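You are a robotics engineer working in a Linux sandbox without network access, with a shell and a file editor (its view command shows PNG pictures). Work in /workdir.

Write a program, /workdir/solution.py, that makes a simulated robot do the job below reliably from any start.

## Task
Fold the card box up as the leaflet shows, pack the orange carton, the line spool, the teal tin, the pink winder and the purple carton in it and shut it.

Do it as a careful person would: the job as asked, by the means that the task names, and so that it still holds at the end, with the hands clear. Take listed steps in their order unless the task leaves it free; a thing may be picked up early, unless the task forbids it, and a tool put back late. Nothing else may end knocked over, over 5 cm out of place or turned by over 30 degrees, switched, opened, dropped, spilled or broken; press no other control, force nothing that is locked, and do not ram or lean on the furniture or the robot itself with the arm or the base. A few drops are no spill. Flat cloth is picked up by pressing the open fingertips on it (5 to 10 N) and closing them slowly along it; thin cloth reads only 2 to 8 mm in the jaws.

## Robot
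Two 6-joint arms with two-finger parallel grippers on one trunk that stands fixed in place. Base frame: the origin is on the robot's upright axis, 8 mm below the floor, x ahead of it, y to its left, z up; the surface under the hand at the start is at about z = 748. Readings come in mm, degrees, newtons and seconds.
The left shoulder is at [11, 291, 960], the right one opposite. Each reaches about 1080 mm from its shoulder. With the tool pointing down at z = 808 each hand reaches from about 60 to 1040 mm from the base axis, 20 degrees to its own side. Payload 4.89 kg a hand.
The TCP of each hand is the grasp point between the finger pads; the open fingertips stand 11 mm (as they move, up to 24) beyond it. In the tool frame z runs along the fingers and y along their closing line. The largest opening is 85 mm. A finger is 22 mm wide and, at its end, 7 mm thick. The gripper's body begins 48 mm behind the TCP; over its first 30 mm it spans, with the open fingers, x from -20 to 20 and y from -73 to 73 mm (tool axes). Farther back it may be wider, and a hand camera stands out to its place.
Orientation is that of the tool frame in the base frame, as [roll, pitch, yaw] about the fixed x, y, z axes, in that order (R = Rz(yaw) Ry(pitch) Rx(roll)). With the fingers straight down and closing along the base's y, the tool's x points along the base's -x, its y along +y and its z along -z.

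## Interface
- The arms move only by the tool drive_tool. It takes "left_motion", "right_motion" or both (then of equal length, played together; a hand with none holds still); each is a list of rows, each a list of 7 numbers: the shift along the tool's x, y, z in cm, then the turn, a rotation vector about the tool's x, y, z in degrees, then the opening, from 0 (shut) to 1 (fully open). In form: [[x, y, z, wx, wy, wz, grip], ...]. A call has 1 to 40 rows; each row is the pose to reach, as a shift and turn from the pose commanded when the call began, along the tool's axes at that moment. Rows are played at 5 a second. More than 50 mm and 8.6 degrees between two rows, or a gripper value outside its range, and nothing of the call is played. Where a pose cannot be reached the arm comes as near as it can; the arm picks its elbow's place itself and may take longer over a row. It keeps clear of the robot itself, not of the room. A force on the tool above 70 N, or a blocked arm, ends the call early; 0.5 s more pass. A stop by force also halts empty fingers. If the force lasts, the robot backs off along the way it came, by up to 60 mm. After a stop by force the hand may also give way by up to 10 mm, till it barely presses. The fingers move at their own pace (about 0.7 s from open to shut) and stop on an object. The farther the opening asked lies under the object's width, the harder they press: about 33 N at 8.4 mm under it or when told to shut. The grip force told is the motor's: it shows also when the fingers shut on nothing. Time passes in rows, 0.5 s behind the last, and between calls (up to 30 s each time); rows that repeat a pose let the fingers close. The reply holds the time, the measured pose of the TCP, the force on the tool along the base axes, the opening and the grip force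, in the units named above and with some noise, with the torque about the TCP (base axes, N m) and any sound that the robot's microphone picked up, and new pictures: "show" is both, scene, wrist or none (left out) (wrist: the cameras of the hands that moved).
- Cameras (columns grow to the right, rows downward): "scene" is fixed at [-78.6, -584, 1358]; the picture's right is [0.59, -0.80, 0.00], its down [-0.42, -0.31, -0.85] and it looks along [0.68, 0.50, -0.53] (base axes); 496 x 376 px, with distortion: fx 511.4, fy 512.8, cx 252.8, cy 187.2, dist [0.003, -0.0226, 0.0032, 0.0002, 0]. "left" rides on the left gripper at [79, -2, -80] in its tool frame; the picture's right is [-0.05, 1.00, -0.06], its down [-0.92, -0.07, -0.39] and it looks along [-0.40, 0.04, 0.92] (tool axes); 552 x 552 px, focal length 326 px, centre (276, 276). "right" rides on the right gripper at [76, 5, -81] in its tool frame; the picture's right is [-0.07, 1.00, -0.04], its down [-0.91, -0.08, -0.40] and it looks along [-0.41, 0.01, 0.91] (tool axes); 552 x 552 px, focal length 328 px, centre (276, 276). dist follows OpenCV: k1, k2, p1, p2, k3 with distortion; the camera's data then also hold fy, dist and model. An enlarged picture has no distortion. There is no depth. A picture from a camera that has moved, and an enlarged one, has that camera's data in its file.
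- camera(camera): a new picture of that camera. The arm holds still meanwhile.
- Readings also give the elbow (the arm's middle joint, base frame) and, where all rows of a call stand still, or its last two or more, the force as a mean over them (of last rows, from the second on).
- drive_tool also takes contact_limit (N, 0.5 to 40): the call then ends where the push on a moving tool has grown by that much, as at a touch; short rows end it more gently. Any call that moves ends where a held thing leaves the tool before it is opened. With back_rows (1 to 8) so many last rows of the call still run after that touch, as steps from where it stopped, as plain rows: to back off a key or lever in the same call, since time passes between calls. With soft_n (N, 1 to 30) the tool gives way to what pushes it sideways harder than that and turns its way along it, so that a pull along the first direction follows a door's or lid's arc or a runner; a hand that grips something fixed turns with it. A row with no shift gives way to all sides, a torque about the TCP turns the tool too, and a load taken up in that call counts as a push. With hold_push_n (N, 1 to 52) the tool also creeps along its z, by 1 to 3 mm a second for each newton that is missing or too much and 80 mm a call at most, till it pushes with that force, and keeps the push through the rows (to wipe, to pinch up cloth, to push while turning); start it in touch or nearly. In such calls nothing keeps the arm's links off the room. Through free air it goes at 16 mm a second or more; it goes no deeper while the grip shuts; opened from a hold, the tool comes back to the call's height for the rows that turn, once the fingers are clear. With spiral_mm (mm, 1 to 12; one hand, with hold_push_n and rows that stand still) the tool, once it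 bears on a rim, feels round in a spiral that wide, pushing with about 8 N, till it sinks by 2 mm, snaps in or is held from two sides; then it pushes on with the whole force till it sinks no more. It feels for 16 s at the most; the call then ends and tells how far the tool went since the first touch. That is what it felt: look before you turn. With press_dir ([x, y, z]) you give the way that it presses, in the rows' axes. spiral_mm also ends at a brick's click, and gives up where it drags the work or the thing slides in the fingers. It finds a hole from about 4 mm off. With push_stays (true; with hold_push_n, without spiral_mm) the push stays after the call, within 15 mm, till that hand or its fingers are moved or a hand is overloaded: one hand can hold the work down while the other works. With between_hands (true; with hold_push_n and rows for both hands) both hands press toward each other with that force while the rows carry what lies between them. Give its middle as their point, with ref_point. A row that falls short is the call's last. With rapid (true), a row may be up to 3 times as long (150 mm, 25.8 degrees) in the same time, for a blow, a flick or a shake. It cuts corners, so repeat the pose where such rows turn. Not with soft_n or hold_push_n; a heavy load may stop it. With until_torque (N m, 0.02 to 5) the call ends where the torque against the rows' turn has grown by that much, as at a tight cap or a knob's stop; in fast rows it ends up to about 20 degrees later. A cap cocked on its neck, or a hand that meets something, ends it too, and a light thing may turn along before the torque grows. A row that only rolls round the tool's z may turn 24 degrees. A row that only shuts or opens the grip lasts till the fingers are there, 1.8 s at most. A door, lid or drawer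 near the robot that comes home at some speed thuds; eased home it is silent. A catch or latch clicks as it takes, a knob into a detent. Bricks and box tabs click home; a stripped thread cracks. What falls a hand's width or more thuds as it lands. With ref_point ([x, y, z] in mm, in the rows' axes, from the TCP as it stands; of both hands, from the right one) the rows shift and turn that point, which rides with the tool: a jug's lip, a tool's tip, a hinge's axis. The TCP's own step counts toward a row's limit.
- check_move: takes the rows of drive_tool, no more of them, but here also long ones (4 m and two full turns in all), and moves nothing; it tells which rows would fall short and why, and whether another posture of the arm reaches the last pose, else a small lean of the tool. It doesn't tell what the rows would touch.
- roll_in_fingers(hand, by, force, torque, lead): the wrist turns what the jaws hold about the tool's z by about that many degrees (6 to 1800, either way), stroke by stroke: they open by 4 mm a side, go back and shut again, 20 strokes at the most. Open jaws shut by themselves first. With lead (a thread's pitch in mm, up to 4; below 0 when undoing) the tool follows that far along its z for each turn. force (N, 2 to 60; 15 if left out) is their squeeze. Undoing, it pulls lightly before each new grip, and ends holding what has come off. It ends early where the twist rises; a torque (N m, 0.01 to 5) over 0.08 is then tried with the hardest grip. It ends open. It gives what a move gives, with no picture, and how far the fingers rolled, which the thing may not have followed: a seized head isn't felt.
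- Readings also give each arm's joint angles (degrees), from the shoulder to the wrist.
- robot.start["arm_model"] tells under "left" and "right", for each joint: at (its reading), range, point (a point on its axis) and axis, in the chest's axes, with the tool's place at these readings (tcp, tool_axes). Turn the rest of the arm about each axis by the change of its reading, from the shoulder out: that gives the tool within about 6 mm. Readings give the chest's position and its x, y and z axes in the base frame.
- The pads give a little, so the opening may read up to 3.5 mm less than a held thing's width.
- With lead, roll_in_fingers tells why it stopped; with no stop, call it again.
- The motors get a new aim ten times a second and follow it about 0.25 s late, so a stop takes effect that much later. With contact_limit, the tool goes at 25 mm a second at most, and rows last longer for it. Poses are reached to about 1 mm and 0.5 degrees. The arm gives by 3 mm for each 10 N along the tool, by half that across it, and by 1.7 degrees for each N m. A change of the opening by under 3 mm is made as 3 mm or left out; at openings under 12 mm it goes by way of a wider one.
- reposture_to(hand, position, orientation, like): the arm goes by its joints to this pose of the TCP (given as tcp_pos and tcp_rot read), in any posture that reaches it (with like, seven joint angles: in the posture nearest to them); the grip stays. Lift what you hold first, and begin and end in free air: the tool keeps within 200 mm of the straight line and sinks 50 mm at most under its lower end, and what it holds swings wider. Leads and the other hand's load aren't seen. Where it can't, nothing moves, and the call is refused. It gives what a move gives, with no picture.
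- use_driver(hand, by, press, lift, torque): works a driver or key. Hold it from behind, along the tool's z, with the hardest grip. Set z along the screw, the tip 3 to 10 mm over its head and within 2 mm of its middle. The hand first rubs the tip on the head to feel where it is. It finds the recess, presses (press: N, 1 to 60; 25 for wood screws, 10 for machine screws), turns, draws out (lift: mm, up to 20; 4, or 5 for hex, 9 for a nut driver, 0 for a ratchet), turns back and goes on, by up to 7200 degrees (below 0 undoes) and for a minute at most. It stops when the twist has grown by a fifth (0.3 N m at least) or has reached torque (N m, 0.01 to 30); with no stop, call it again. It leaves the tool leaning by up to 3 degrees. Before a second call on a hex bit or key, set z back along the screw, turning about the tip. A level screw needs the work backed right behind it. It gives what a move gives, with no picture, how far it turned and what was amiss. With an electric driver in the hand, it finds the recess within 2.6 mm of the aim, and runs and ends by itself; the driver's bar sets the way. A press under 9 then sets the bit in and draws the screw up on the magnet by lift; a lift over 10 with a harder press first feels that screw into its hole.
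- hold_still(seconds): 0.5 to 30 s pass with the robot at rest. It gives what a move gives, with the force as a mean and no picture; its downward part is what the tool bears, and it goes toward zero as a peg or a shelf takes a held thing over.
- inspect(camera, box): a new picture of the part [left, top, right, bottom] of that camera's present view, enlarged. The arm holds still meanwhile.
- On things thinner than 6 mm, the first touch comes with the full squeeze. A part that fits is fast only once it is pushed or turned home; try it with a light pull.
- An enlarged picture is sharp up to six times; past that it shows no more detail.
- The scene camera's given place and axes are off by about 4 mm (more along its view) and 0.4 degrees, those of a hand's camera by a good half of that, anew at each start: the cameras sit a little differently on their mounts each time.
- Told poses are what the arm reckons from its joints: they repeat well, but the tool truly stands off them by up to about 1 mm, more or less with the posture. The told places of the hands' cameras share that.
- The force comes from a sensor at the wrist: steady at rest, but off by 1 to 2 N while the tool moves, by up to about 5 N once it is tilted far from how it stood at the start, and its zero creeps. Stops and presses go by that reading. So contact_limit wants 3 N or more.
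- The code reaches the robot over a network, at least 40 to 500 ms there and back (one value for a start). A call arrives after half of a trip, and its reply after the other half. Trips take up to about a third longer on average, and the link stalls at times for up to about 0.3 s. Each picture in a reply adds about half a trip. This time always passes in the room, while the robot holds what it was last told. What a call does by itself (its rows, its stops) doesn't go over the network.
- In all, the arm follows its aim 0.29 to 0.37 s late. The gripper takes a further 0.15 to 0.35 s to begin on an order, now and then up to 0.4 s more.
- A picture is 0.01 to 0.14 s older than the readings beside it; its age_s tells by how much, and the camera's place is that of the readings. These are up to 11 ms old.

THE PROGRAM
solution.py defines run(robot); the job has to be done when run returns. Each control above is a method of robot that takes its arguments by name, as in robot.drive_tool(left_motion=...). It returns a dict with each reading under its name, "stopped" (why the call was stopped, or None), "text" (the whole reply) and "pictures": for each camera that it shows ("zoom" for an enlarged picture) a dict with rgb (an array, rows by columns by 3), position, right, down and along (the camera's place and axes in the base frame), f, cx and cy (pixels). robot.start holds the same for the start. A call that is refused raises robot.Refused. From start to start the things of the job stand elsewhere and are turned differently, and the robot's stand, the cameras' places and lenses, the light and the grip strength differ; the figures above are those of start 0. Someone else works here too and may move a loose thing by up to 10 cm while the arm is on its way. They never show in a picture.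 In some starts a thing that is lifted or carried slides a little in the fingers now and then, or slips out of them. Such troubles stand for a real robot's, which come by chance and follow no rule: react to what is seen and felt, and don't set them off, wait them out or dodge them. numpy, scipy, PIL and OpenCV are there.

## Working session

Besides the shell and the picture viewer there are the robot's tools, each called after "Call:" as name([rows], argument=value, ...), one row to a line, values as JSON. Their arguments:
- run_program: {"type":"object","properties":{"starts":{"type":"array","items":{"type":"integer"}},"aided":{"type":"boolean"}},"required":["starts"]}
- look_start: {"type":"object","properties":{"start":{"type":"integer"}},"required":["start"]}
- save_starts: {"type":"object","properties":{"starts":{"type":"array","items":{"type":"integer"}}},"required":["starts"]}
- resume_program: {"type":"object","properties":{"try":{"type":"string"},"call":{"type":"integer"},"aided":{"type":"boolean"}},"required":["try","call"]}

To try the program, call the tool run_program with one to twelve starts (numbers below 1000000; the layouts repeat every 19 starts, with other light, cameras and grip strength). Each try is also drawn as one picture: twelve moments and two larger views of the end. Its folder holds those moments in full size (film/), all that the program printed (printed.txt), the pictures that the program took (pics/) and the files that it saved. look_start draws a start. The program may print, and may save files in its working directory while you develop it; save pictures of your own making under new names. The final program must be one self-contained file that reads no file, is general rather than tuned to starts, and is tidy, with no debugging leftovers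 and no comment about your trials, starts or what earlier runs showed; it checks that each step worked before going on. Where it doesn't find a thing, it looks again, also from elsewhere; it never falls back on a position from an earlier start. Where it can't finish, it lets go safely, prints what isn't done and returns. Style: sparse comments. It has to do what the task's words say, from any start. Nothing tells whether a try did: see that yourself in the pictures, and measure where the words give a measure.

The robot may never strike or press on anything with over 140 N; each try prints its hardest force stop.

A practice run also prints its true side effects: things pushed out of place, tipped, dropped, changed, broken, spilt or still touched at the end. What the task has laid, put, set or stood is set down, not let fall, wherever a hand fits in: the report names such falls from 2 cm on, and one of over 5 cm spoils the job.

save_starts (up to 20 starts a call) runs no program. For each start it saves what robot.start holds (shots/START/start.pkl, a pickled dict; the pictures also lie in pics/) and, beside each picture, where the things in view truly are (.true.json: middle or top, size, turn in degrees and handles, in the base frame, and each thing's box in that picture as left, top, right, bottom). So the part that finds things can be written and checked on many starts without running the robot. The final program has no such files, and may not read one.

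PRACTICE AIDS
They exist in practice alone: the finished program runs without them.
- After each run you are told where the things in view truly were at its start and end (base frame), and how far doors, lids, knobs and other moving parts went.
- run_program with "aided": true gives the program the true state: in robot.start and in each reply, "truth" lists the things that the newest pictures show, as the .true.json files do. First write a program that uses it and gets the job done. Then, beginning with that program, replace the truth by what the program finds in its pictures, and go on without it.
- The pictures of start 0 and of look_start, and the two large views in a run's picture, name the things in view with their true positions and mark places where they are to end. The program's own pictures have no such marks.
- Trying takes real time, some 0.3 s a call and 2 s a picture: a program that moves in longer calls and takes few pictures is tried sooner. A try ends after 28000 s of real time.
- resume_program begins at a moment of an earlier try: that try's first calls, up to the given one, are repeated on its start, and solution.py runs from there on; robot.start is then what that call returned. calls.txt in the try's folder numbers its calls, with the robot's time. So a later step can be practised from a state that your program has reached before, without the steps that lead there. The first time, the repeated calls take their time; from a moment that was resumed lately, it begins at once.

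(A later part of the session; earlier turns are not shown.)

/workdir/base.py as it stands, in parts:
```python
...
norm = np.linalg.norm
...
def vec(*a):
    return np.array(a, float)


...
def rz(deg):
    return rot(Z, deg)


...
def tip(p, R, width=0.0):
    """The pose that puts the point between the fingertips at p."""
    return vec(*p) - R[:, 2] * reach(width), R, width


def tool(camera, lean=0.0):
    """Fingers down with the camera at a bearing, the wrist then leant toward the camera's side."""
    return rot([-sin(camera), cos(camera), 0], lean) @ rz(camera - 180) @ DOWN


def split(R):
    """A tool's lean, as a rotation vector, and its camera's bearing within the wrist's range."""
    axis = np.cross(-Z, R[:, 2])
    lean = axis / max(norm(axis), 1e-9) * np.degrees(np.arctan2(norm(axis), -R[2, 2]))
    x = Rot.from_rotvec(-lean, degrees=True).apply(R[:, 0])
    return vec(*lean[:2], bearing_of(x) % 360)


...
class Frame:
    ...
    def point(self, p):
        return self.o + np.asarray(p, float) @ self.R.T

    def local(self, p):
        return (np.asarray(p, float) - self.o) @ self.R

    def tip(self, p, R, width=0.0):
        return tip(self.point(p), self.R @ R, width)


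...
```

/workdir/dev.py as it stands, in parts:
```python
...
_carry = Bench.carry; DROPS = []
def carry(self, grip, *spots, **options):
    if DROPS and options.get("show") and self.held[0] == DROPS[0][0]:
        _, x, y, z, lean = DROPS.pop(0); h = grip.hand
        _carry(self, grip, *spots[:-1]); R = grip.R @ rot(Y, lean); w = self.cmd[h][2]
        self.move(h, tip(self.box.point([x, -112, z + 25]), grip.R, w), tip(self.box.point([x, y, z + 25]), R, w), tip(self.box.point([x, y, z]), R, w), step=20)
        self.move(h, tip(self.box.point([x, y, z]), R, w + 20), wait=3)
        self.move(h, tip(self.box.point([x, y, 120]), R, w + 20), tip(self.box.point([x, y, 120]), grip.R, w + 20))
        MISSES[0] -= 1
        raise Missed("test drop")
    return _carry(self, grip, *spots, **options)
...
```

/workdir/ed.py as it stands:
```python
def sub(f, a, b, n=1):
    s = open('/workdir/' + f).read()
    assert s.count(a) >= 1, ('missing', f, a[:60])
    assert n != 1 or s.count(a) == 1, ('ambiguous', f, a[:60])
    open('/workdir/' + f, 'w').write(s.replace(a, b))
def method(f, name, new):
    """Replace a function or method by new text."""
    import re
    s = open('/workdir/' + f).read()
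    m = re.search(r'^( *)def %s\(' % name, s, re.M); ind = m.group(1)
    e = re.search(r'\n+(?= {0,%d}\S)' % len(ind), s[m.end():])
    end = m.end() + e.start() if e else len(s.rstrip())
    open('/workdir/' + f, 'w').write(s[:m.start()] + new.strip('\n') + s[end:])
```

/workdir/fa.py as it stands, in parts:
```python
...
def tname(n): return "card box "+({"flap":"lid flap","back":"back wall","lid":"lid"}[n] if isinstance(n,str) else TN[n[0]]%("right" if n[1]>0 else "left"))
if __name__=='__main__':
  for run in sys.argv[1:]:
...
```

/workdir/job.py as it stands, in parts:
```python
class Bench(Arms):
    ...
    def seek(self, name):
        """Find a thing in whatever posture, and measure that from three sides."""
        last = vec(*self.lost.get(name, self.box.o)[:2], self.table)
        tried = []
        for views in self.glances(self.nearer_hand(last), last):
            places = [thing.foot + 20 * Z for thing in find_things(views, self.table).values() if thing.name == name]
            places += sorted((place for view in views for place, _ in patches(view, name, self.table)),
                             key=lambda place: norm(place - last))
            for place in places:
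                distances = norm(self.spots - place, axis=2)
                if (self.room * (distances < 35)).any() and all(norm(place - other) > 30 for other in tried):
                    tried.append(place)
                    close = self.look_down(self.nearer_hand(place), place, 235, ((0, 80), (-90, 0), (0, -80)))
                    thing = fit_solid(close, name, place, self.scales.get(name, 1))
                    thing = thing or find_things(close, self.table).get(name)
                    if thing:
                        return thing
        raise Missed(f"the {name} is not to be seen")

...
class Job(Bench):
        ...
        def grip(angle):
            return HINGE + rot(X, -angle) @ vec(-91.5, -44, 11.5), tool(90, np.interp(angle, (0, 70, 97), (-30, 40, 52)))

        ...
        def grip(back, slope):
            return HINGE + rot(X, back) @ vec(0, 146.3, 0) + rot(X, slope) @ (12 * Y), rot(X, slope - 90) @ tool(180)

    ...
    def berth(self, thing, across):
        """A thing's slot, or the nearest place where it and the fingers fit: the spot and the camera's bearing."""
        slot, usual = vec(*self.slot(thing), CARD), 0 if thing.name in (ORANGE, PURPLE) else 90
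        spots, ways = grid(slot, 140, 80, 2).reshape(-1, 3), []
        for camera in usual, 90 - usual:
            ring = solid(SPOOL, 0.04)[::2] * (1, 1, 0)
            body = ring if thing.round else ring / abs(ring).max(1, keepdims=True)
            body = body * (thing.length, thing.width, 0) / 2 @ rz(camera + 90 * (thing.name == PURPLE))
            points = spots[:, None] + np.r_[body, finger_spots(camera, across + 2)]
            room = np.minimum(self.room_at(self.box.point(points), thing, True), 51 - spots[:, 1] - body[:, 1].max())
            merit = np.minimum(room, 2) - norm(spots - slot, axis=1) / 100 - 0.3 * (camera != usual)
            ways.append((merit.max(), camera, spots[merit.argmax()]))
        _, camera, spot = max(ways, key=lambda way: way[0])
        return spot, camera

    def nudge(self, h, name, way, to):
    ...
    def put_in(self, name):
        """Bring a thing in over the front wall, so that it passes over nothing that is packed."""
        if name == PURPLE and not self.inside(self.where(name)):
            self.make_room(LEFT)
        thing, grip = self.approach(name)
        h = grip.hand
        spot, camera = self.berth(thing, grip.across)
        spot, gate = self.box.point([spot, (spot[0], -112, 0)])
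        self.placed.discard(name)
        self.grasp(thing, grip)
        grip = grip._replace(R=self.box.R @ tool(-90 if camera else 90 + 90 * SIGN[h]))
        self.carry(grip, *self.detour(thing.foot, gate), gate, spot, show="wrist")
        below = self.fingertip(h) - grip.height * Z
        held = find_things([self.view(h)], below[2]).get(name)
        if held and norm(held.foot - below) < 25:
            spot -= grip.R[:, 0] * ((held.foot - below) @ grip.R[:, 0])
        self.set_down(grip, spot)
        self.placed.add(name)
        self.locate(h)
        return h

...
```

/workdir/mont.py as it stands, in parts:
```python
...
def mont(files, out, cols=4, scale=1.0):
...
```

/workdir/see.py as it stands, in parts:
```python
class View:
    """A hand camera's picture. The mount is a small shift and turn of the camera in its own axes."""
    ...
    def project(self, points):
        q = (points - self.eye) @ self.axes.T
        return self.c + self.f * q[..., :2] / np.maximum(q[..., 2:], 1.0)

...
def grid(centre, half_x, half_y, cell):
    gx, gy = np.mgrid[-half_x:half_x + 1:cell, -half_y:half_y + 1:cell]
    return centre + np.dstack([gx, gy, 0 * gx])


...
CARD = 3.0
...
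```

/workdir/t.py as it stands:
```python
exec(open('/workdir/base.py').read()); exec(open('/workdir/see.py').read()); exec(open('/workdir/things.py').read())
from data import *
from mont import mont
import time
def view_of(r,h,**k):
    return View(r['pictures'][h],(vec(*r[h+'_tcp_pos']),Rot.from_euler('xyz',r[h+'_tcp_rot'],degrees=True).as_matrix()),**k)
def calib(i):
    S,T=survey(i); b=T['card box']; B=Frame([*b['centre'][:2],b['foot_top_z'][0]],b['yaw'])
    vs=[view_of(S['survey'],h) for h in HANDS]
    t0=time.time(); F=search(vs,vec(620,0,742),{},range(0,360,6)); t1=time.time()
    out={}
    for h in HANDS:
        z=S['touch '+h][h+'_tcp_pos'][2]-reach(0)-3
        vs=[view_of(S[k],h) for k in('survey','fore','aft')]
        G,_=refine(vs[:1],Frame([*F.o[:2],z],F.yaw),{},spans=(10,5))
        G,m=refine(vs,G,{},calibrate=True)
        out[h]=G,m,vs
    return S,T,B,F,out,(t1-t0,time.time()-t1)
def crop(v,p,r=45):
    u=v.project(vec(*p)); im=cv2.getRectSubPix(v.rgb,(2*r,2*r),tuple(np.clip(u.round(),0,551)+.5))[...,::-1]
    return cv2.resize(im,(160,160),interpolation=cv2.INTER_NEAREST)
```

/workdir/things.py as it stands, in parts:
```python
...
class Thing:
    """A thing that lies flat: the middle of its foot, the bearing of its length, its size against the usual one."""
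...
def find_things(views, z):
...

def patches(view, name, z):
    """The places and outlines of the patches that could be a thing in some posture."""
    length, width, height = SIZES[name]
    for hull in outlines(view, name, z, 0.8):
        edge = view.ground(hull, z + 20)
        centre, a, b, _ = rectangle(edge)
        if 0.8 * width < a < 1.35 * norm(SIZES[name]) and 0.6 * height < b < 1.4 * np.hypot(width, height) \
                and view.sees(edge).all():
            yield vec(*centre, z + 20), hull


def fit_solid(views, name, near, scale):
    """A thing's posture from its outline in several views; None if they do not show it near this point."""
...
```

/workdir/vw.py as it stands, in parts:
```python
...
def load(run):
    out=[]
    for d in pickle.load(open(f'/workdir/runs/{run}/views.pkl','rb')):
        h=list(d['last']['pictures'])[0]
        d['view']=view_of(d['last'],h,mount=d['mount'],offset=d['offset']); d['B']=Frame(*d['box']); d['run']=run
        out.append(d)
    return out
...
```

View /workdir/v/a.png

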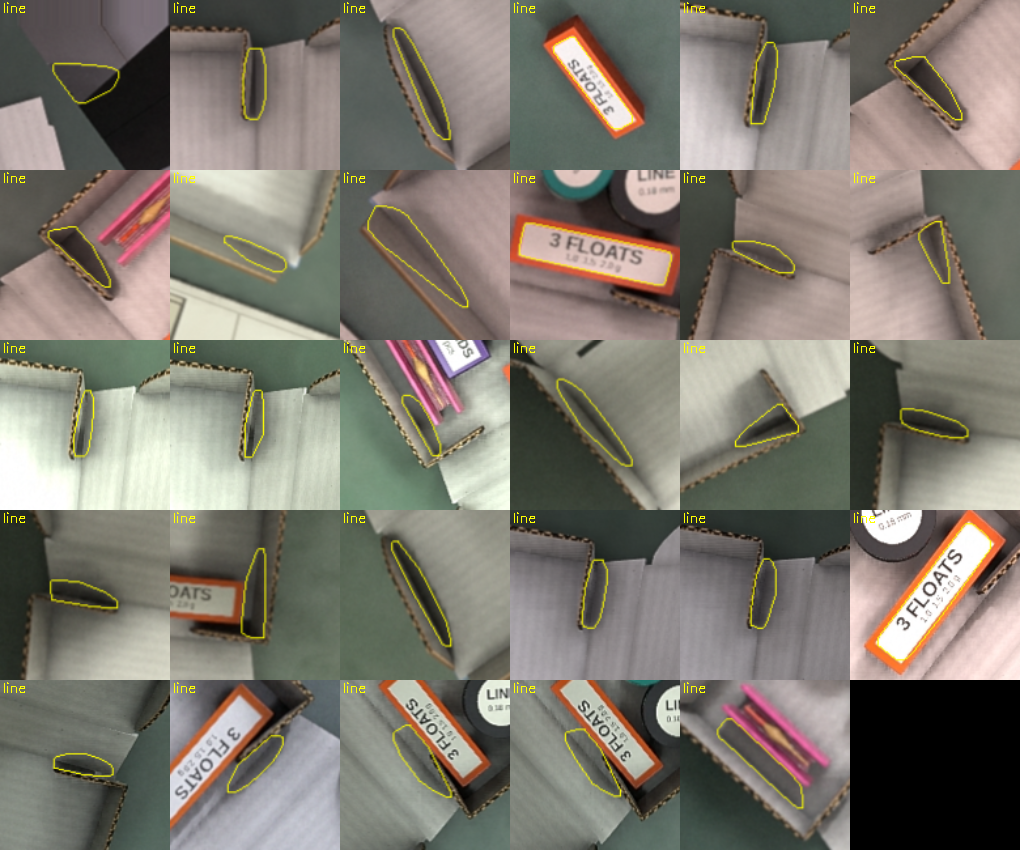

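```bash
cd /workdir && ./mk 039_start1:11 'DROPS=[(SPOOL,-20,-150,62,70)]' 'MAXMISS=2' && tail -30 runs/039_start1/log.txt | cut -c1-200 | head -12; grep -n "== step\|MISSED" runs/039_start1/log.txt
```

```text
resume 039_start1 call 272
  File "solution.py", line 1305, in spied
    try: return step(*a)
                ~~~~^^^^
  File "solution.py", line 1129, in pack
    h = self.put_in(name)
  File "solution.py", line 1137, in put_in
    thing, grip = self.approach(name)
                  ~~~~~~~~~~~~~^^^^^^
  File "solution.py", line 770, in approach
    expect(stands, f"the {name} is not to be seen")
    ~~~~~~^^^^^^^^^^^^^^^^^^^^^^^^^^^^^^^^^^^^^^^^^
  File "solution.py", line 25, in expect
1:== step 0 find the blank call 0
15:== step 1 raise the first side call 10
51:   MISSED 41 set_aside ('teal tin',) stopped in row 7 (right hand): the held thing left the tool; the commanded pose is now the measured one
60:   MISSED 49 set_aside ('teal tin',) the teal tin is not to be seen
66:   MISSED 54 set_aside ('teal tin',) the teal tin is not to be seen
72:   MISSED 59 set_aside ('teal tin',) the teal tin is not to be seen
73:   MISSED 59 raise_side () the teal tin is not to be seen
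96:== step 2 raise the second side call 76
123:== step 3 turn two ears in call 97
159:== step 4 turn the other ears in call 126
181:== step 5 raise the front wall call 143
207:== step 6 roll the front wall call 166
221:   MISSED 178 roll_front () stopped in row 6 (right hand): the force on the tool passed its limit at 70 N (the readings are from after the stop); the commanded pose is now the measured one
273:== step 7 raise the back wall call 203
330:== step 8 fold one wing of the lid in call 229
370:== step 9 fold the other wing in call 247
408:== step 10 fold the lid's flap in call 264
429:== step 11 pack the orange carton call 272
476:== step 12 pack the line spool call 292
505:== step 13 pack the teal tin call 304
516:   MISSED 309 pack ('teal tin',) the teal tin is not to be seen
```

Call:
resume_program(try="039_start1", call=272, aided=true)

```text
start 1: the program ran to its end; ended at 1501 s after 164 calls; force stops 1, the hardest at 70 N; side effects: set line was dropped, not set down; line spool was let fall 73 cm into its place; picture: runs/040_start1/film.png
truly, at the start (base frame, mm): card box middle [563.0, -187.0, 741.0], turned 33.0 degrees; orange carton middle [700.0, -18.0, 750.0], turned -94.0 degrees; card box inside top [562.0, -185.0, 743.0], turned 33.0 degrees; line spool middle [608.0, -395.0, 749.0], turned 8.0 degrees; teal tin middle [408.0, -288.0, 751.0], turned 144.0 degrees; pink winder middle [470.0, -460.0, 750.0], turned -171.0 degrees; purple carton middle [590.0, 71.0, 750.0], turned 111.0 degrees; card box right lid wing middle [563.0, -3.0, 741.0], turned to 0.0 degrees (shut 90.0, open 0.0); card box lid flap middle [442.0, -3.0, 741.0], turned to 0.0 degrees (shut 90.0, open 0.0); card box right back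 ear middle [613.0, -61.0, 741.0], turned to 0.0 degrees (shut 90.0, open 0.0); card box lid middle [480.0, -60.0, 741.0], turned to -0.0 degrees (shut 90.0, open 0.0); card box left front ear middle [514.0, -314.0, 741.0], turned to 0.0 degrees (shut 90.0, open 0.0); card box back wall middle [520.0, -121.0, 741.0], turned to -0.0 degrees (shut 90.0, open 0.0); card box right side middle [656.0, -126.0, 741.0], turned to 0.0 degrees (shut 90.0, open 0.0); card box left side middle [471.0, -248.0, 741.0], turned to 0.0 degrees (shut 90.0, open 0.0); card box left lid wing middle [394.0, -114.0, 741.0], turned to 0.0 degrees (shut 90.0, open 0.0)
truly, at the end (base frame, mm): card box middle [500.0, -149.0, 741.0], turned -90.0 degrees; orange carton middle [534.0, -116.0, 753.0], turned -90.0 degrees; card box inside top [502.0, -149.0, 743.0], turned -90.0 degrees; line spool middle [139.0, -118.0, 55.0], turned -78.0 degrees; teal tin middle [483.0, -371.0, 762.0], turned -155.0 degrees; pink winder middle [470.0, -460.0, 750.0], turned -171.0 degrees; purple carton middle [592.0, 112.0, 750.0], turned 111.0 degrees; primer tin middle [877.0, -557.0, 765.0], turned -28.0 degrees
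truly, parts that move: card box right lid wing turns from 90 (shut) to 0 (open) degrees: 0 at the start, 0 to 163.2 on the way, 94.7 at the end; card box lid flap turns from 90 (shut) to 0 (open) degrees: 0 at the start, 0 to 127.4 on the way, 64.6 at the end; card box right back ear turns from 90 (shut) to 0 (open) degrees: 0 at the start, -69 to 168.6 on the way, 94.6 at the end; card box lid turns from 90 (shut) to 0 (open) degrees: -0 at the start, -0.1 to 1.7 on the way, 0.2 at the end; card box left front ear turns from 90 (shut) to 0 (open) degrees: 0 at the start, -70.8 to 169.1 on the way, 89.5 at the end; card box back wall turns from 90 (shut) to 0 (open) degrees: -0 at the start, -0.2 to 88.2 on the way, 36.8 at the end; card box right side turns from 90 (shut) to 0 (open) degrees: 0 at the start, 0 to 157.4 on the way, 91.9 at the end; card box left side turns from 90 (shut) to 0 (open) degrees: 0 at the start, 0 to 158 on the way, 90 at the end
missed 305 pack ('line spool',) test drop
missed 356 pack ('line spool',) the line spool is not to be seen
missed 396 pack ('line spool',) the line spool is not to be seen
missed 436 pack ('line spool',) the line spool is not to be seen
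ENDED in step 13 SystemError('too many')
t=1500 BW=36 FW=89 IW=89 LBE=94 LFE=89 LLW=94 LS=90 LF=64 RBE=94 RFE=89 RLW=94 RS=91 WT=89
```

```bash
cd /workdir && ./cl 040_start1 272 330 190; ls runs/040_start1/pics | head -40
```

```text
273 travel R[-225.7,-86.6,170.1] F[2,1,-0]
274 travel L[51.0,16.4,202.6] F[0,-0,0] w85.0/0 | FW=89 IW=89 LF=64 RBE=94 RFE=89 RLW=94 RS=91 WT=89 box[-0,0,1] 0.3
   fit True like 0.65/0.62 at 639,-208,740 45 back 38 err -0.4,1.0,0.4
   things 
275 travel L[168.0,312.9,170.9] F[0,-0,0]
276 travel R[-91.9,15.6,72.1] F[1,0,-0] w30.1/0
277 lower R[-91.7,14.8,26.3] F[1,-0,-0] w30.1/0
278 pinch R[-91.6,14.9,26.4] F[2,1,-0] w2.8/37
279 turn_box R[17.5,195.7,26.6] F[1,-0,-0] w2.8/38
280 let_go R[-91.1,15.5,27.4] F[-0,1,-0] w30.1/0
281 let_go R[-91.2,14.8,72.6] F[-1,1,-1] w30.1/0
282 travel R[-40.2,62.4,201.2] F[-2,0,-0] w85.0/0 | BW=36 LBE=94 LLW=94 LF=64 RBE=94 RLW=94 WT=89 box[1,2,1] 0.0
   fit True like 0.68/0.68 at 499,-148,740 -90 back 38 err 0.6,0.6,0.1
   things 
== step 12 pack the orange carton call 282
283 travel R[279.6,39.3,170.0] F[-2,1,0]
284 travel L[-184.9,262.8,74.1] F[-0,0,0] w84.7/0 | BW=36 LBE=94 LLW=94 LF=64 RBE=94 RLW=94 RS=91 box[1,1,1] 0.1
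   things 
285 grasp L[-185.7,263.5,44.9] F[0,0,0] w45.8/0
286 lower L[-185.7,263.4,6.8] F[-0,0,-0] w45.8/0
287 grasp L[-185.8,263.2,7.2] F[-1,1,-0] w23.4/2
288 grasp L[-185.8,263.2,7.1] F[-1,0,-0] w23.1/20
289 carry L[-185.9,263.6,54.3] F[0,0,-1] w23.1/21
290 carry L[-33.4,35.2,53.5] F[-0,0,-0] w23.1/21 | BW=36 FW=89 IW=89 LBE=94 LFE=89 LLW=94 WT=89 box[1,1,1] 0.1
   things oran[-34,35,57 y0 e1,1]
291 set_down L[-32.4,34.5,48.1] F[-1,-0,-0] w23.1/21
292 set_down L[-32.1,34.7,9.5] F[-0,1,-0] w23.1/21
   ! stopped in row 14 (left hand): touch
293 set_down L[-32.1,34.6,9.9] F[0,1,-0] w29.0/0
294 set_down L[-33.6,34.9,62.8] F[0,1,-0] w29.0/0
295 travel L[39.5,64.5,202.8] F[-1,0,-1] w85.0/0 | BW=36 LBE=94 LLW=94 LF=64 RBE=94 RLW=94 RS=91 WT=89 box[1,1,1] 0.1
   fit True like 0.65/0.68 at 499,-149,740 -90 back 38 err -0.3,0.5,0.1
   things oran[-33,34,13 y0 e0,0]
== step 13 pack the line spool call 295
296 travel L[-281.3,38.0,169.1] F[-1,1,-1]
297 travel R[252.8,119.0,74.7] F[-1,1,-0] w85.0/0 | BW=36 LLW=94 LF=64 RBE=94 RFE=89 RLW=94 RS=91 box[-0,1,1] 0.1
   things oran[-33,34,13 y0 unseen]
298 grasp R[254.3,119.4,45.3] F[-1,1,-0] w71.0/0
299 lower R[254.1,119.4,7.3] F[-1,1,0] w71.0/0
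300 grasp R[254.1,119.2,7.9] F[-1,1,-1] w51.1/17
301 carry R[254.2,119.5,55.2] F[-1,0,-1] w51.1/17
302 carry R[-47.0,-112.5,53.5] F[-1,1,-1] w51.1/16
303 carry R[-20.1,-149.5,62.6] F[-1,1,1] w51.1/16
304 carry R[-19.9,-150.3,62.6] F[-2,2,1] w68.9/0
   ! heard: thud
305 carry R[-19.8,-150.1,120.0] F[-1,1,-1] w68.9/0
   MISSED 305 pack ('line spool',) test drop
306 retreat R[-20.0,-150.0,122.5] F[-2,1,-2] w76.6/0
307 retreat R[-19.8,-150.6,177.4] F[-1,1,-2] w76.6/0
308 travel R[278.6,38.8,170.5] F[-2,1,-1]
309 travel L[9.2,81.4,202.3] F[-1,0,-0] w85.0/0 | BW=36 LBE=94 LLW=94 LF=64 RBE=94 RLW=94 RS=91 WT=89 box[-0,1,1] 0.1
   fit True like 0.57/0.63 at 500,-149,740 -90 back 33 err -0.1,0.4,0.2
   things oran[-33,34,13 y0 e-1,1]
310 travel L[-281.3,37.8,169.7] F[0,1,-0]
311 travel R[-28.2,-99.7,202.8] F[-1,1,-0] w85.0/0 | FW=89 IW=89 LBE=94 LFE=89 LLW=94 RFE=89 RS=91 WT=89 box[-0,0,1] 0.2
312 travel L[-171.2,78.5,389.6] F[0,0,-1] w85.0/0 R[170.0,79.3,389.5] F[-1,1,-1] w85.0/0 | LBE=94 LFE=89 LLW=94 LF=64 RBE=94 RLW=94 RS=91 box[-0,0,1] 0.2
313 travel L[-280.6,37.3,169.8] F[-0,1,0]
314 travel R[-158.9,1.7,148.0] F[-2,1,0] w85.0/0 | BW=36 FW=89 IW=89 LBE=94 LFE=89 LLW=94 WT=89 box[-0,0,1] 0.2
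315 travel R[-93.6,100.4,148.1] F[-2,1,0] w85.0/0 | BW=36 LBE=94 LFE=89 LLW=94 LF=64 RLW=94 WT=89 box[-0,0,1] 0.2
316 travel R[0.5,28.7,147.5] F[-1,1,0] w85.0/0 | BW=36 IW=89 LBE=94 LLW=94 LF=64 RBE=94 RLW=94 WT=89 box[-0,0,1] 0.2
   solid line spool true ('-30,-361,-685', 0) fit None
317 travel R[3.8,67.3,148.0] F[-2,1,1] w85.0/0 | BW=36 LBE=94 LLW=94 LF=64 RBE=94 RLW=94 RS=91 WT=89 box[-0,0,1] 0.2
318 travel R[67.9,166.9,147.0] F[-1,1,1] w85.0/0 | BW=36 LBE=94 LLW=94 LF=64 RBE=94 RLW=94 RS=91 box[-0,0,1] 0.2
319 travel R[160.6,94.4,147.9] F[-1,1,1] w85.0/0 | BW=36 LLW=94 LF=64 RBE=94 RFE=89 RLW=94 RS=91 WT=89 box[-0,0,1] 0.2
   solid line spool true ('-30,-361,-685', 0) fit None
320 travel R[-144.5,97.3,146.5] F[-1,1,-0] w85.0/0 | BW=36 LBE=94 LFE=89 LLW=94 LF=64 RLW=94 WT=89 box[-0,0,1] 0.2
321 travel R[-79.7,195.1,147.4] F[-1,1,0] w85.0/0 | BW=36 LBE=94 LFE=89 LLW=94 LF=64 RBE=94 RLW=94 box[-0,0,1] 0.2
322 travel R[12.7,122.7,148.7] F[-1,1,0] w85.0/0 | BW=36 LBE=94 LLW=94 LF=64 RBE=94 RLW=94 RS=91 box[-0,0,1] 0.2
   solid line spool true ('-30,-361,-685', 0) fit None
323 travel R[278.7,40.6,169.7] F[-1,1,-0]
324 travel L[-326.7,-59.4,147.1] F[0,1,-0] w85.0/0 | LBE=94 LFE=89 LLW=94 LF=64 RBE=94 RFE=89 RLW=94 RS=91 box[-0,0,1] 0.2
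325 travel L[-232.0,13.0,148.8] F[1,1,-0] w85.0/0 | IW=89 LBE=94 LFE=89 LLW=94 RBE=94 RLW=94 RS=91 WT=89 box[-0,0,1] 0.2
326 travel L[-168.4,-86.6,147.1] F[-0,0,-1] w85.0/0 | FW=89 IW=89 LBE=94 LFE=89 LLW=94 RLW=94 RS=91 WT=89 box[-0,0,1] 0.2
   solid line spool true ('-30,-361,-685', 0) fit None
327 travel L[-282.3,37.9,169.7] F[-0,-0,0]
328 travel R[-23.4,173.4,146.4] F[-1,1,1] w85.0/0 | BW=36 LBE=94 LLW=94 LF=64 RBE=94 RLW=94 RS=91 box[-0,0,1] 0.2
329 travel R[39.8,272.1,147.1] F[-1,1,0] w85.0/0 | BW=36 LBE=94 LLW=94 LF=64 RBE=94 RLW=94 box[-0,0,1] 0.2
330 travel R[133.7,200.4,148.0] F[-1,1,0] w85.0/0 | BW=36 LLW=94 LF=64 RBE=94 RLW=94 RS=91 box[-0,0,1] 0.2
   solid line spool true ('-30,-361,-685', 0) fit None
324_right.json
324_right.png
326_left.json
326_left.png
335_right.json
335_right.png
337_left.json
337_left.png
343_left.json
343_left.png
349_left.json
349_left.png
351_right.json
351_right.png
363_left.json
363_left.png
366_right.json
366_right.png
367_left.json
367_left.png
367_right.json
367_right.png
369_right.json
369_right.png
370_right.json
370_right.png
371_right.json
371_right.png
372_right.json
372_right.png
373_right.json
373_right.png
374_right.json
374_right.png
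375_right.json
375_right.png
376_right.json
376_right.png
377_right.json
377_right.png
```

View /workdir/runs/040_start1/film.png

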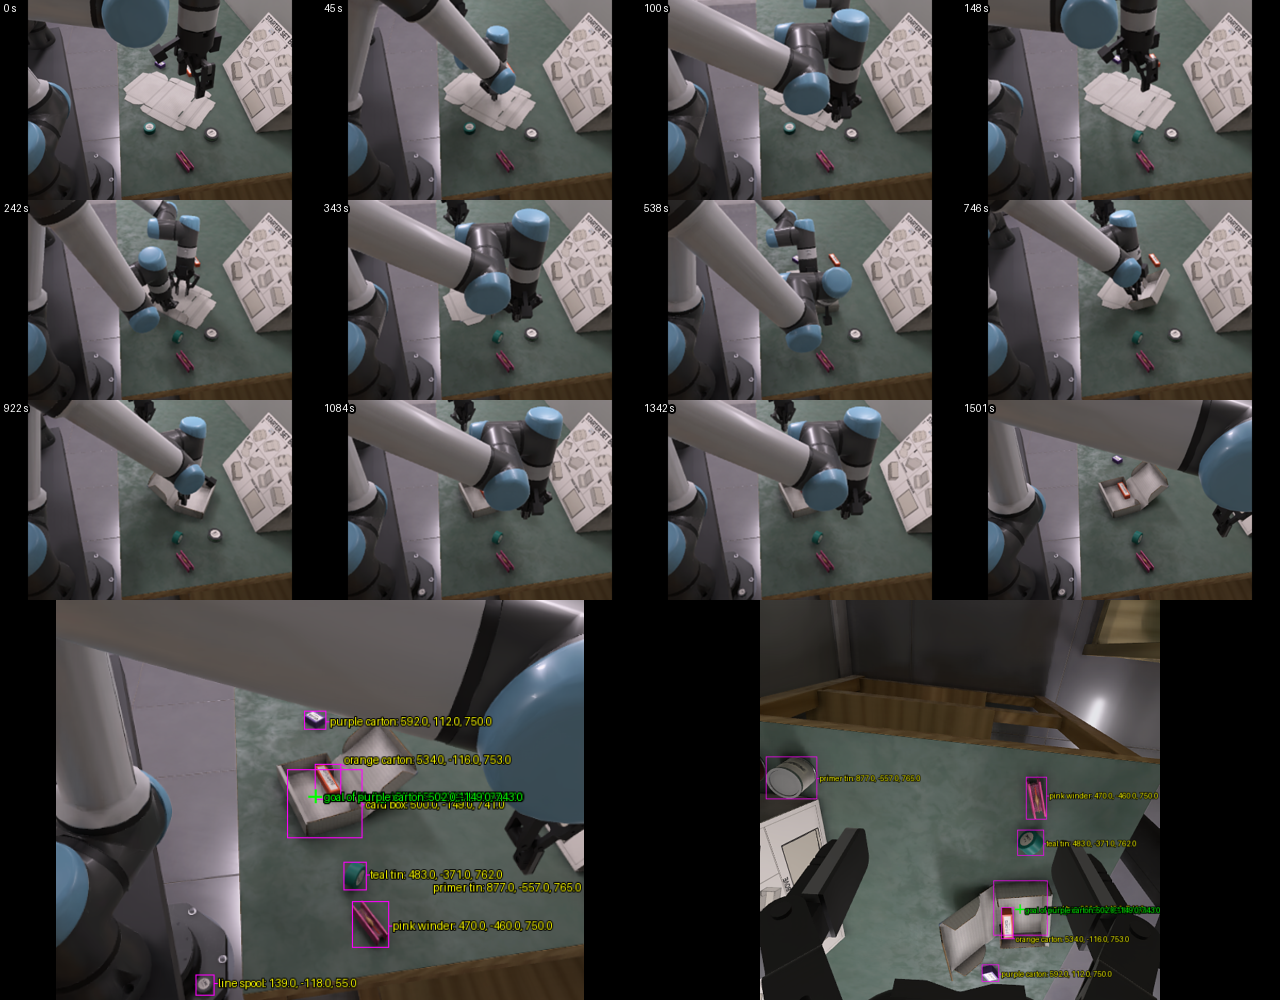

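```bash
cd /workdir && grep -n -A12 "def detour" old/v39/job.py; grep -n -A28 "def put_in" old/v39/job.py; python3 - <<'E'
import pickle,glob,numpy as np
exec(open('/workdir/t.py').read())
for r in sorted(glob.glob('runs/039_*')):
    k,n,d,tr=pickle.load(open(r+'/state10.pkl','rb'))
    sp=grid(d['spots'],520,520,5); room=d['room']; c=d['centre']
    j=np.abs(sp[0,:,1]-c[1]).argmin(); xs=sp[room[:,j]>0,j,0]
    B=Frame(c-rz(-90)@vec(0,80,0),-90)
    print(r[5:],c[:2].round(),'table x',xs.min().round(),xs.max().round(),[(t[0][:3],*B.local(t[1])[:2].round().astype(int).tolist()) for t in d['things']])
E
```

```text
192:    def detour(self, start, end):
193-        """Points that lead a carried thing around the raised lid."""
194-        a, b = self.box.local([start, end])
195-        if self.folds.get("back", 0) < 5 or max(a[1], b[1]) < 60:
196-            return []
197-        x = np.copysign(max(abs(a[0]), 180), a[0])
198-        return self.box.point([(x, min(a[1], 260), 0), (x, min(b[1], 260), 0)])
199-
200-    def plan_grip(self, thing):
201-        """The grip that leaves the fingers most room; it leans only where no upright hand reaches."""
202-        first = thing.yaw + 90 * (thing.name == PURPLE)
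203-        cameras = range(0, 360, 15) if thing.round else (first, first + 180)
204-        best = -np.inf, None
588:    def put_in(self, name):
589-        if name == PURPLE:
590-            self.make_room(LEFT)
591-        thing, grip = self.approach(name)
592-        h = grip.hand
593-        spot = self.box.point([*self.slot(thing), CARD])
594-        self.grasp(thing, grip)
595-        del self.things[name]
596-        grip = grip._replace(R=self.box.R @ tool(90 + 90 * SIGN[h] if name in (ORANGE, PURPLE) else -90))
597-        self.carry(grip, *self.detour(thing.foot, spot), spot, show="wrist")
598-        below = self.fingertip(h) - grip.height * Z
599-        held = find_things([self.view(h)], below[2]).get(name)
600-        if held:
601-            spot -= grip.R[:, 0] * ((held.foot - below) @ grip.R[:, 0])
602-        self.set_down(grip, spot)
603-        self.locate(h)
604-        expect(name in self.things and self.inside(self.things[name]), f"the {name} is not in the box")
605-        return h
606-
607-    def shut(self):
608-        self.locate(LEFT)
609-        if self.folds["back"] < 72:
610-            self.turn_box(LEFT, -10)
611-            self.postures = [{"back": back, "lid": lid} for back, lid in ((88, 92), (87, 78), (52, 53), (49, 25), (38, 0))]
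612-            self.tuck_lid()
613-        else:
614-            self.travel({LEFT: self.box.tip([0, 0, 75], tool(90, 30))})
615-        self.rest(RIGHT)
616-        self.move(LEFT, *[self.box.tip([0, y, 70], tool(90, 30)) for y in (-2, -48)], step=15)
039_start0 [ 594. -128.] table x 350.0 845.0 [('lin', 250, -24), ('pur', -248, -43), ('tea', 260, 56), ('pin', 240, 186), ('ora', -190, 276)]
039_start1 [ 578. -148.] table x 328.0 848.0 [('pin', 310, -29), ('pur', -260, 93), ('ora', -185, 264), ('lin', 255, 119)]
039_start10 [669. -52.] table x 472.0 882.0 [('pur', -261, -31), ('pin', 262, 290), ('tea', 250, 33), ('lin', 250, 168), ('ora', -305, 203)]
039_start11 [571.  -8.] table x 302.0 797.0 [('lin', 283, 32), ('pur', 349, -28), ('pin', 239, 158), ('tea', -225, -79), ('ora', -230, 221)]
039_start2 [617.  92.] table x 348.0 838.0 [('pur', 350, 86), ('tea', 240, -28), ('pin', 324, -73), ('lin', -234, -54), ('ora', -295, 111)]
039_start4 [689. -41.] table x 455.0 960.0 [('tea', 180, -77), ('ora', -260, -23), ('lin', 260, 122), ('pur', -250, 187), ('pin', 255, -8)]
039_start5 [708. -42.] table x 473.0 1253.0 [('tea', 242, -34), ('lin', 336, -20), ('ora', 174, -120), ('pin', -269, 50), ('pur', -255, 240)]
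039_start6 [472.  -1.] table x 222.0 737.0 [('tea', 186, 236), ('lin', -270, 160), ('pur', 280, 59), ('pin', 257, 144), ('ora', 270, 294)]
039_start8 [659.  60.] table x 412.0 897.0 [('tea', 275, 81), ('pur', 323, 216), ('lin', -265, 58), ('ora', -296, 214), ('pin', 240, 244)]
039_start9 [672. 115.] table x 432.0 922.0 [('lin', 232, -84), ('pur', 372, -16), ('tea', -220, 235), ('ora', 265, 194), ('pin', -279, 113)]
```

```bash
cd /workdir && python3 - <<'E'
from ed import *
method('job.py','detour','''
    def detour(self, start, end):
        """Points that lead a carried thing around the raised lid."""
        a, b = self.box.local([start, end])
        if not self.postures or max(a[1], b[1]) < 60:
            return []
        side = np.copysign(1, max(a[0], b[0], key=abs))
        return self.box.point([(side * max(side * p[0], 175), min(p[1], 260), 0) for p in (a, b)])
''')
sub('job.py','''        """Bring a thing in over the front wall, so that it passes over nothing that is packed."""
''','')
sub('job.py','''        spot, gate = self.box.point([spot, (spot[0], -112, 0)])
''','')
sub('job.py','self.carry(grip, *self.detour(thing.foot, gate), gate, spot, show="wrist")','self.carry(grip, *self.detour(thing.foot, spot), spot, show="wrist")')
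sub('job.py','''        return spot, camera
''','''        return self.box.point(spot), camera
''')
sub('dev.py','''_carry(self, grip, *spots[:-1]); R''','''_carry(self, grip, *spots[:-1], self.box.point([x, y, 0])); R''')
sub('dev.py','tip(self.box.point([x, -112, z + 25]), grip.R, w)','tip(self.box.point([x, y, z + 25]), grip.R, w)')
sub('dev.py','_, x, y, z, lean = DROPS.pop(0); h = grip.hand','_, x, y, z, lean, *cam = DROPS.pop(0); h = grip.hand; grip = grip._replace(R=tool(*cam)) if cam else grip')
E
grep -n "gate" job.py; ./mk 039_start1:11 'DROPS=[(SPOOL,200,110,45,55,180)]' 'MAXMISS=1'
```

```text
resume 039_start1 call 272
```

Call:
resume_program(try="039_start1", call=272, aided=true)

```text
start 1: the program ran to its end; ended at 1392 s after 163 calls; force stops 0; side effects: none; picture: runs/041_start1/film.png
truly, at the start (base frame, mm): card box middle [563.0, -187.0, 741.0], turned 33.0 degrees; orange carton middle [700.0, -18.0, 750.0], turned -94.0 degrees; card box inside top [562.0, -185.0, 743.0], turned 33.0 degrees; line spool middle [608.0, -395.0, 749.0], turned 8.0 degrees; teal tin middle [408.0, -288.0, 751.0], turned 144.0 degrees; pink winder middle [470.0, -460.0, 750.0], turned -171.0 degrees; purple carton middle [590.0, 71.0, 750.0], turned 111.0 degrees; card box right lid wing middle [563.0, -3.0, 741.0], turned to 0.0 degrees (shut 90.0, open 0.0); card box lid flap middle [442.0, -3.0, 741.0], turned to 0.0 degrees (shut 90.0, open 0.0); card box right back ear middle [613.0, -61.0, 741.0], turned to 0.0 degrees (shut 90.0, open 0.0); card box lid middle [480.0, -60.0, 741.0], turned to -0.0 degrees (shut 90.0, open 0.0); card box left front ear middle [514.0, -314.0, 741.0], turned to 0.0 degrees (shut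 90.0, open 0.0); card box back wall middle [520.0, -121.0, 741.0], turned to -0.0 degrees (shut 90.0, open 0.0); card box right side middle [656.0, -126.0, 741.0], turned to 0.0 degrees (shut 90.0, open 0.0); card box left side middle [471.0, -248.0, 741.0], turned to 0.0 degrees (shut 90.0, open 0.0); card box left lid wing middle [394.0, -114.0, 741.0], turned to 0.0 degrees (shut 90.0, open 0.0)
truly, at the end (base frame, mm): card box middle [497.0, -148.0, 741.0], turned -90.0 degrees; orange carton middle [532.0, -114.0, 753.0], turned -90.0 degrees; card box inside top [499.0, -148.0, 743.0], turned -90.0 degrees; line spool middle [598.0, -376.0, 749.0], turned -142.0 degrees; teal tin middle [483.0, -371.0, 762.0], turned -155.0 degrees; pink winder middle [470.0, -460.0, 750.0], turned -171.0 degrees; purple carton middle [592.0, 112.0, 750.0], turned 111.0 degrees; card box right lid wing middle [625.0, -234.0, 808.0], turned to 94.7 degrees (shut 90.0, open 0.0); card box right back ear middle [552.0, -217.0, 760.0], turned to 94.6 degrees (shut 90.0, open 0.0); card box right side middle [498.0, -239.0, 761.0], turned to 91.9 degrees (shut 90.0, open 0.0); card box lid middle [631.0, -148.0, 796.0], turned to 0.1 degrees (shut 90.0, open 0.0); card box back wall middle [572.0, -148.0, 753.0], turned to 36.2 degrees (shut 90.0, open 0.0); card box left lid wing middle [625.0, -62.0, 808.0], turned to 94.6 degrees (shut 90.0, open 0.0); card box lid flap middle [672.0, -148.0, 842.0], turned to 64.6 degrees (shut 90.0, open 0.0); card box left side middle [497.0, -56.0, 761.0], turned to 90.0 degrees (shut 90.0, open 0.0); card box left back ear middle [551.0, -78.0, 760.0], turned to 94.7 degrees (shut 90.0, open 0.0)
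truly, parts that move: card box right lid wing turns from 90 (shut) to 0 (open) degrees: 0 at the start, 0 to 94.8 on the way, 94.7 at the end; card box lid flap turns from 90 (shut) to 0 (open) degrees: 0 at the start, 0 to 64.6 on the way, 64.6 at the end; card box right back ear turns from 90 (shut) to 0 (open) degrees: 0 at the start, 0 to 94.6 on the way, 94.6 at the end; card box lid turns from 90 (shut) to 0 (open) degrees: -0 at the start, -0 to 0.2 on the way, 0.1 at the end; card box left front ear turns from 90 (shut) to 0 (open) degrees: 0 at the start, 0 to 89.5 on the way, 89.5 at the end; card box back wall turns from 90 (shut) to 0 (open) degrees: -0 at the start, -0 to 37 on the way, 36.2 at the end; card box right side turns from 90 (shut) to 0 (open) degrees: 0 at the start, 0 to 91.9 on the way, 91.9 at the end; card box left side turns from 90 (shut) to 0 (open) degrees: 0 at the start, 0 to 90 on the way, 90 at the end
missed 305 pack ('line spool',) test drop
missed 370 pack ('line spool',) the line spool does not lie flat
missed 435 pack ('line spool',) the line spool does not lie flat
ENDED in step 13 SystemError('too many')
t=1392 BW=36 FW=89 IW=89 LBE=94 LFE=89 LLW=94 LS=90 LF=64 RBE=94 RFE=89 RLW=94 RS=91 WT=89
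```

```bash
cd /workdir && ./cl 041_start1 303 345 130 | sed 's/ | .*//' ; cat > so.py <<'E'
from t import *
import sys
def solids(run):
    out=[]
    for d in pickle.load(open(f'/workdir/runs/{run}/solids.pkl','rb')):
        vs=[]
        for x in d['views']:
            v=View.__new__(View); v.__dict__.update(x); vs.append(v)
        d['views']=vs; d['run']=run; out.append(d)
    return out
def draw(d):
    t=fit_solid(d['views'],d['name'],d['near'],d['scale']); T=d['truth']; ims=[]
    print(d['run'],d['call'],d['name'],'true tilt',T['tilt'],'z %.0f'%(T['centre'][2]-d['table']),'near off %.0f'%norm(d['near']-T['centre']),t and ('err',(t.foot+(t.waist+3)*Z-T['centre']).round(1),'tilt %.0f top %.0f doubt %.2f'%(np.degrees(np.arccos(abs(t.axes[2,2]))),t.top-d['table'],t.doubt)))
    for v in d['views']:
        u=v.project(d['near']).round(); s=1.5; r=80
        im=cv2.resize(cv2.getRectSubPix(v.rgb,(2*r,2*r),tuple(u+.5))[...,::-1],None,fx=s,fy=s,interpolation=cv2.INTER_CUBIC)
        f=lambda p:np.int32((p-u+r-.5)*s)
        for p,h in patches(v,d['name'],d['near'][2]-20): cv2.polylines(im,[f(h)],True,(0,255,255))
        if t: cv2.polylines(im,[cv2.convexHull(f(v.project(t.points+t.foot+(t.waist+3)*Z)))],True,(0,0,255))
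        ims.append(im)
    return ims
if __name__=='__main__':
    ims=[]
    for a in sys.argv[1:]:
        run,cs=a.split(':'); D=solids(run)
        for d in [D[int(c)] for c in cs.split(',')] if cs else D: ims+=draw(d)
    mont(ims,'v/a.png',6 if len(ims)>3 else 3,1)
E
python3 so.py 041_start1:0,1
```

```text
303 carry R[200.4,110.7,46.3] F[-1,1,1] w51.1/17
304 carry R[200.6,110.2,45.3] F[-1,1,1] w67.9/0
305 carry R[200.5,110.3,120.3] F[-1,1,-1] w67.9/0
   MISSED 305 pack ('line spool',) test drop
306 retreat R[200.4,110.2,123.0] F[-1,1,-0] w75.9/0
307 retreat R[200.0,110.1,176.6] F[-1,0,-1] w75.9/0
308 travel R[278.3,42.4,170.2] F[-1,1,-0]
309 travel L[8.7,80.7,202.2] F[-1,1,-0] w85.0/0
   fit True like 0.58/0.62 at 497,-149,740 -90 back 33 err -0.2,1.2,0.3
   things oran[-35,35,13 y0 e1,1]
310 travel L[-281.3,40.3,169.0] F[0,1,-0]
311 travel R[191.1,161.8,202.9] F[-1,1,-0] w85.0/0
312 travel R[102.4,134.4,147.7] F[-1,2,-0] w85.0/0
313 travel R[166.0,234.4,147.3] F[-1,1,-0] w85.0/0
314 travel R[260.3,163.3,147.2] F[-1,1,0] w85.0/0
   solid line spool true ('190,97,9', 0) fit ('190,97,15', 23, 'top 33 doubt 0.48')
315 travel R[189.7,98.0,79.6] F[-1,1,0] w85.0/0
316 grasp R[190.8,97.5,49.8] F[-1,1,0] w71.0/0
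317 lower R[190.4,97.5,12.1] F[-2,1,-0] w71.0/0
318 grasp R[190.3,97.6,12.4] F[-1,1,-0] w51.1/17
319 carry R[190.7,97.3,63.1] F[-1,0,-1] w51.1/16
320 carry R[218.0,97.5,63.5] F[-2,1,-1] w51.1/16
321 carry R[217.9,96.8,62.9] F[-1,0,1] w51.1/16
322 set_down R[217.7,97.0,42.0] F[-1,1,1] w51.1/17
323 set_down R[218.3,97.5,12.6] F[-1,0,1] w51.1/16
   ! stopped in row 12 (right hand): touch
324 set_down R[217.9,97.6,13.6] F[-1,0,1] w56.7/0
325 set_down R[217.8,96.6,57.0] F[-2,1,0] w56.7/0
326 travel R[208.2,148.4,202.9] F[-1,0,-0] w84.7/0
327 travel R[129.2,134.4,147.6] F[-1,0,0] w84.7/0
328 travel R[193.5,234.8,147.2] F[-1,1,0] w84.7/0
329 travel R[286.0,163.2,147.4] F[-2,1,0] w84.7/0
   solid line spool true ('217,97,9', 0) fit ('217,98,16', 27, 'top 36 doubt 0.52')
330 travel R[217.4,97.8,80.9] F[-1,1,-0] w84.7/0
331 grasp R[217.7,98.9,51.2] F[-1,0,-0] w70.7/0
332 lower R[217.5,98.9,13.0] F[-1,1,0] w70.7/0
333 grasp R[217.2,98.7,13.3] F[-1,1,-1] w51.1/21
334 carry R[217.5,98.5,63.8] F[-1,0,-1] w51.1/21
335 carry R[218.8,97.2,64.5] F[-2,1,-1] w51.1/21
336 carry R[218.3,96.9,64.3] F[-2,1,-1] w51.1/20
337 set_down R[218.4,97.7,42.2] F[-1,0,-1] w51.1/20
338 set_down R[218.2,97.7,23.0] F[-1,1,-1] w51.1/20
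   ! stopped in row 9 (right hand): touch
339 set_down R[219.0,97.9,23.2] F[-1,1,-1] w57.0/0
340 set_down R[219.5,96.2,56.6] F[-1,1,-2] w57.0/0
341 travel R[209.7,146.8,202.8] F[-1,0,-1] w85.0/0
342 travel R[127.6,140.1,147.2] F[-1,0,0] w85.0/0
343 travel R[191.2,239.2,147.6] F[-1,1,-0] w85.0/0
344 travel R[284.3,167.9,147.1] F[-2,1,0] w85.0/0
   solid line spool true ('215,102,9', 0) fit ('215,103,16', 25, 'top 35 doubt 0.57')
345 travel R[215.2,102.7,80.2] F[-1,0,-0] w85.0/0
041_start1 314 line spool true tilt 0 z 9 near off 11 ('err', array([0.3, 0.2, 5.7]), 'tilt 23 top 33 doubt 0.48')
041_start1 329 line spool true tilt 0 z 9 near off 11 ('err', array([ 0.9, -0.1,  7. ]), 'tilt 27 top 36 doubt 0.52')
```

View /workdir/v/a.png

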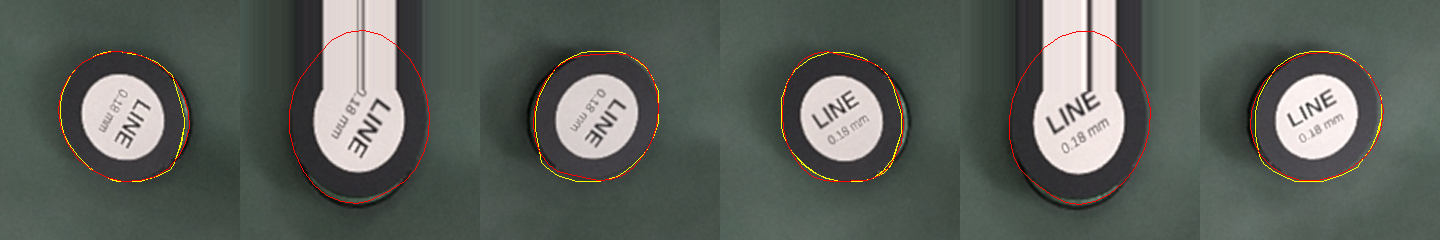

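```bash
cd /workdir && python3 - <<'E'
from ed import *
sub('job.py','((0, 80), (-90, 0), (0, -80))','((-25, 80), (70, 0), (-25, -80))')
sub('job.py','''                    thing = fit_solid(close, name, place, self.scales.get(name, 1))
                    thing = thing or find_things(close, self.table).get(name)
''','''                    thing = (lying_flat(close, name, self.table + CARD / 2)
                             or fit_solid(close, name, place, self.scales.get(name, 1))
                             or find_things(close, self.table).get(name))
''')
sub('things.py','''def patches(''','''def lying_flat(views, name, z):
    """The thing, if views from several sides agree that it lies flat at this height."""
    sightings = [thing for view in views for thing in find_things([view], z).values() if thing.name == name]
    feet = [thing.foot for thing in sightings]
    if len(feet) > 1 and norm(np.ptp(feet, axis=0)) < 3.5:
        return Thing(name, np.mean(feet, axis=0), sightings[0].yaw, sightings[0].scale)


def patches(''')
E
./mk 039_start1:11 'DROPS=[(SPOOL,160,130,30,-78,90)]' 'MAXMISS=0'
```

```text
resume 039_start1 call 272
```

Call:
resume_program(try="039_start1", call=272, aided=true)

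```text
start 1: the program ran to its end; ended at 1108 s after 64 calls; force stops 0; side effects: none; picture: runs/042_start1/film.png
truly, at the start (base frame, mm): card box middle [563.0, -187.0, 741.0], turned 33.0 degrees; orange carton middle [700.0, -18.0, 750.0], turned -94.0 degrees; card box inside top [562.0, -185.0, 743.0], turned 33.0 degrees; line spool middle [608.0, -395.0, 749.0], turned 8.0 degrees; teal tin middle [408.0, -288.0, 751.0], turned 144.0 degrees; pink winder middle [470.0, -460.0, 750.0], turned -171.0 degrees; purple carton middle [590.0, 71.0, 750.0], turned 111.0 degrees; card box right lid wing middle [563.0, -3.0, 741.0], turned to 0.0 degrees (shut 90.0, open 0.0); card box lid flap middle [442.0, -3.0, 741.0], turned to 0.0 degrees (shut 90.0, open 0.0); card box right back ear middle [613.0, -61.0, 741.0], turned to 0.0 degrees (shut 90.0, open 0.0); card box lid middle [480.0, -60.0, 741.0], turned to -0.0 degrees (shut 90.0, open 0.0); card box left front ear middle [514.0, -314.0, 741.0], turned to 0.0 degrees (shut 90.0, open 0.0); card box back wall middle [520.0, -121.0, 741.0], turned to -0.0 degrees (shut 90.0, open 0.0); card box right side middle [656.0, -126.0, 741.0], turned to 0.0 degrees (shut 90.0, open 0.0); card box left side middle [471.0, -248.0, 741.0], turned to 0.0 degrees (shut 90.0, open 0.0); card box left lid wing middle [394.0, -114.0, 741.0], turned to 0.0 degrees (shut 90.0, open 0.0)
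truly, at the end (base frame, mm): card box middle [499.0, -148.0, 741.0], turned -90.0 degrees; orange carton middle [543.0, -116.0, 753.0], turned -86.0 degrees; card box inside top [501.0, -148.0, 743.0], turned -90.0 degrees; line spool middle [486.0, -102.0, 752.0], turned -129.0 degrees; teal tin middle [450.0, -333.0, 751.0], turned 137.0 degrees; pink winder middle [470.0, -460.0, 750.0], turned -171.0 degrees; purple carton middle [592.0, 112.0, 750.0], turned 111.0 degrees; card box right side middle [499.0, -239.0, 761.0], turned to 91.9 degrees (shut 90.0, open 0.0); card box right back ear middle [553.0, -218.0, 760.0], turned to 94.6 degrees (shut 90.0, open 0.0); card box right lid wing middle [625.0, -235.0, 809.0], turned to 94.8 degrees (shut 90.0, open 0.0); card box wall top middle [443.0, -148.0, 780.0], turned to 89.2 degrees (shut 90.0, open 0.0); card box inner wall middle [447.0, -148.0, 761.0], turned to 89.7 degrees (shut 90.0, open 0.0); card box front wall middle [440.0, -148.0, 761.0], turned to 89.2 degrees (shut 90.0, open 0.0); card box left lid wing middle [626.0, -63.0, 809.0], turned to 94.6 degrees (shut 90.0, open 0.0); card box back wall middle [574.0, -149.0, 753.0], turned to 36.8 degrees (shut 90.0, open 0.0); card box left side middle [499.0, -57.0, 761.0], turned to 90.0 degrees (shut 90.0, open 0.0)
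truly, parts that move: card box right lid wing turns from 90 (shut) to 0 (open) degrees: 0 at the start, 0 to 94.8 on the way, 94.8 at the end; card box lid flap turns from 90 (shut) to 0 (open) degrees: 0 at the start, 0 to 64.6 on the way, 64.6 at the end; card box right back ear turns from 90 (shut) to 0 (open) degrees: 0 at the start, 0 to 94.6 on the way, 94.6 at the end; card box lid turns from 90 (shut) to 0 (open) degrees: -0 at the start, -0 to 0.3 on the way, 0.3 at the end; card box left front ear turns from 90 (shut) to 0 (open) degrees: 0 at the start, 0 to 89.5 on the way, 89.5 at the end; card box back wall turns from 90 (shut) to 0 (open) degrees: -0 at the start, -0 to 37 on the way, 36.8 at the end; card box right side turns from 90 (shut) to 0 (open) degrees: 0 at the start, 0 to 91.9 on the way, 91.9 at the end; card box left side turns from 90 (shut) to 0 (open) degrees: 0 at the start, 0 to 90 on the way, 90 at the end
missed 305 pack ('line spool',) test drop
missed 336 pack ('teal tin',) stopped in row 3 (right hand): the held thing left the tool; the commanded pose is now the
ENDED in step 14 SystemError('too many')
t=1108 BW=36 FW=89 IW=89 LBE=88 LFE=89 LLW=94 LS=90 LF=64 RBE=94 RFE=89 RLW=94 RS=91 WT=89
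```

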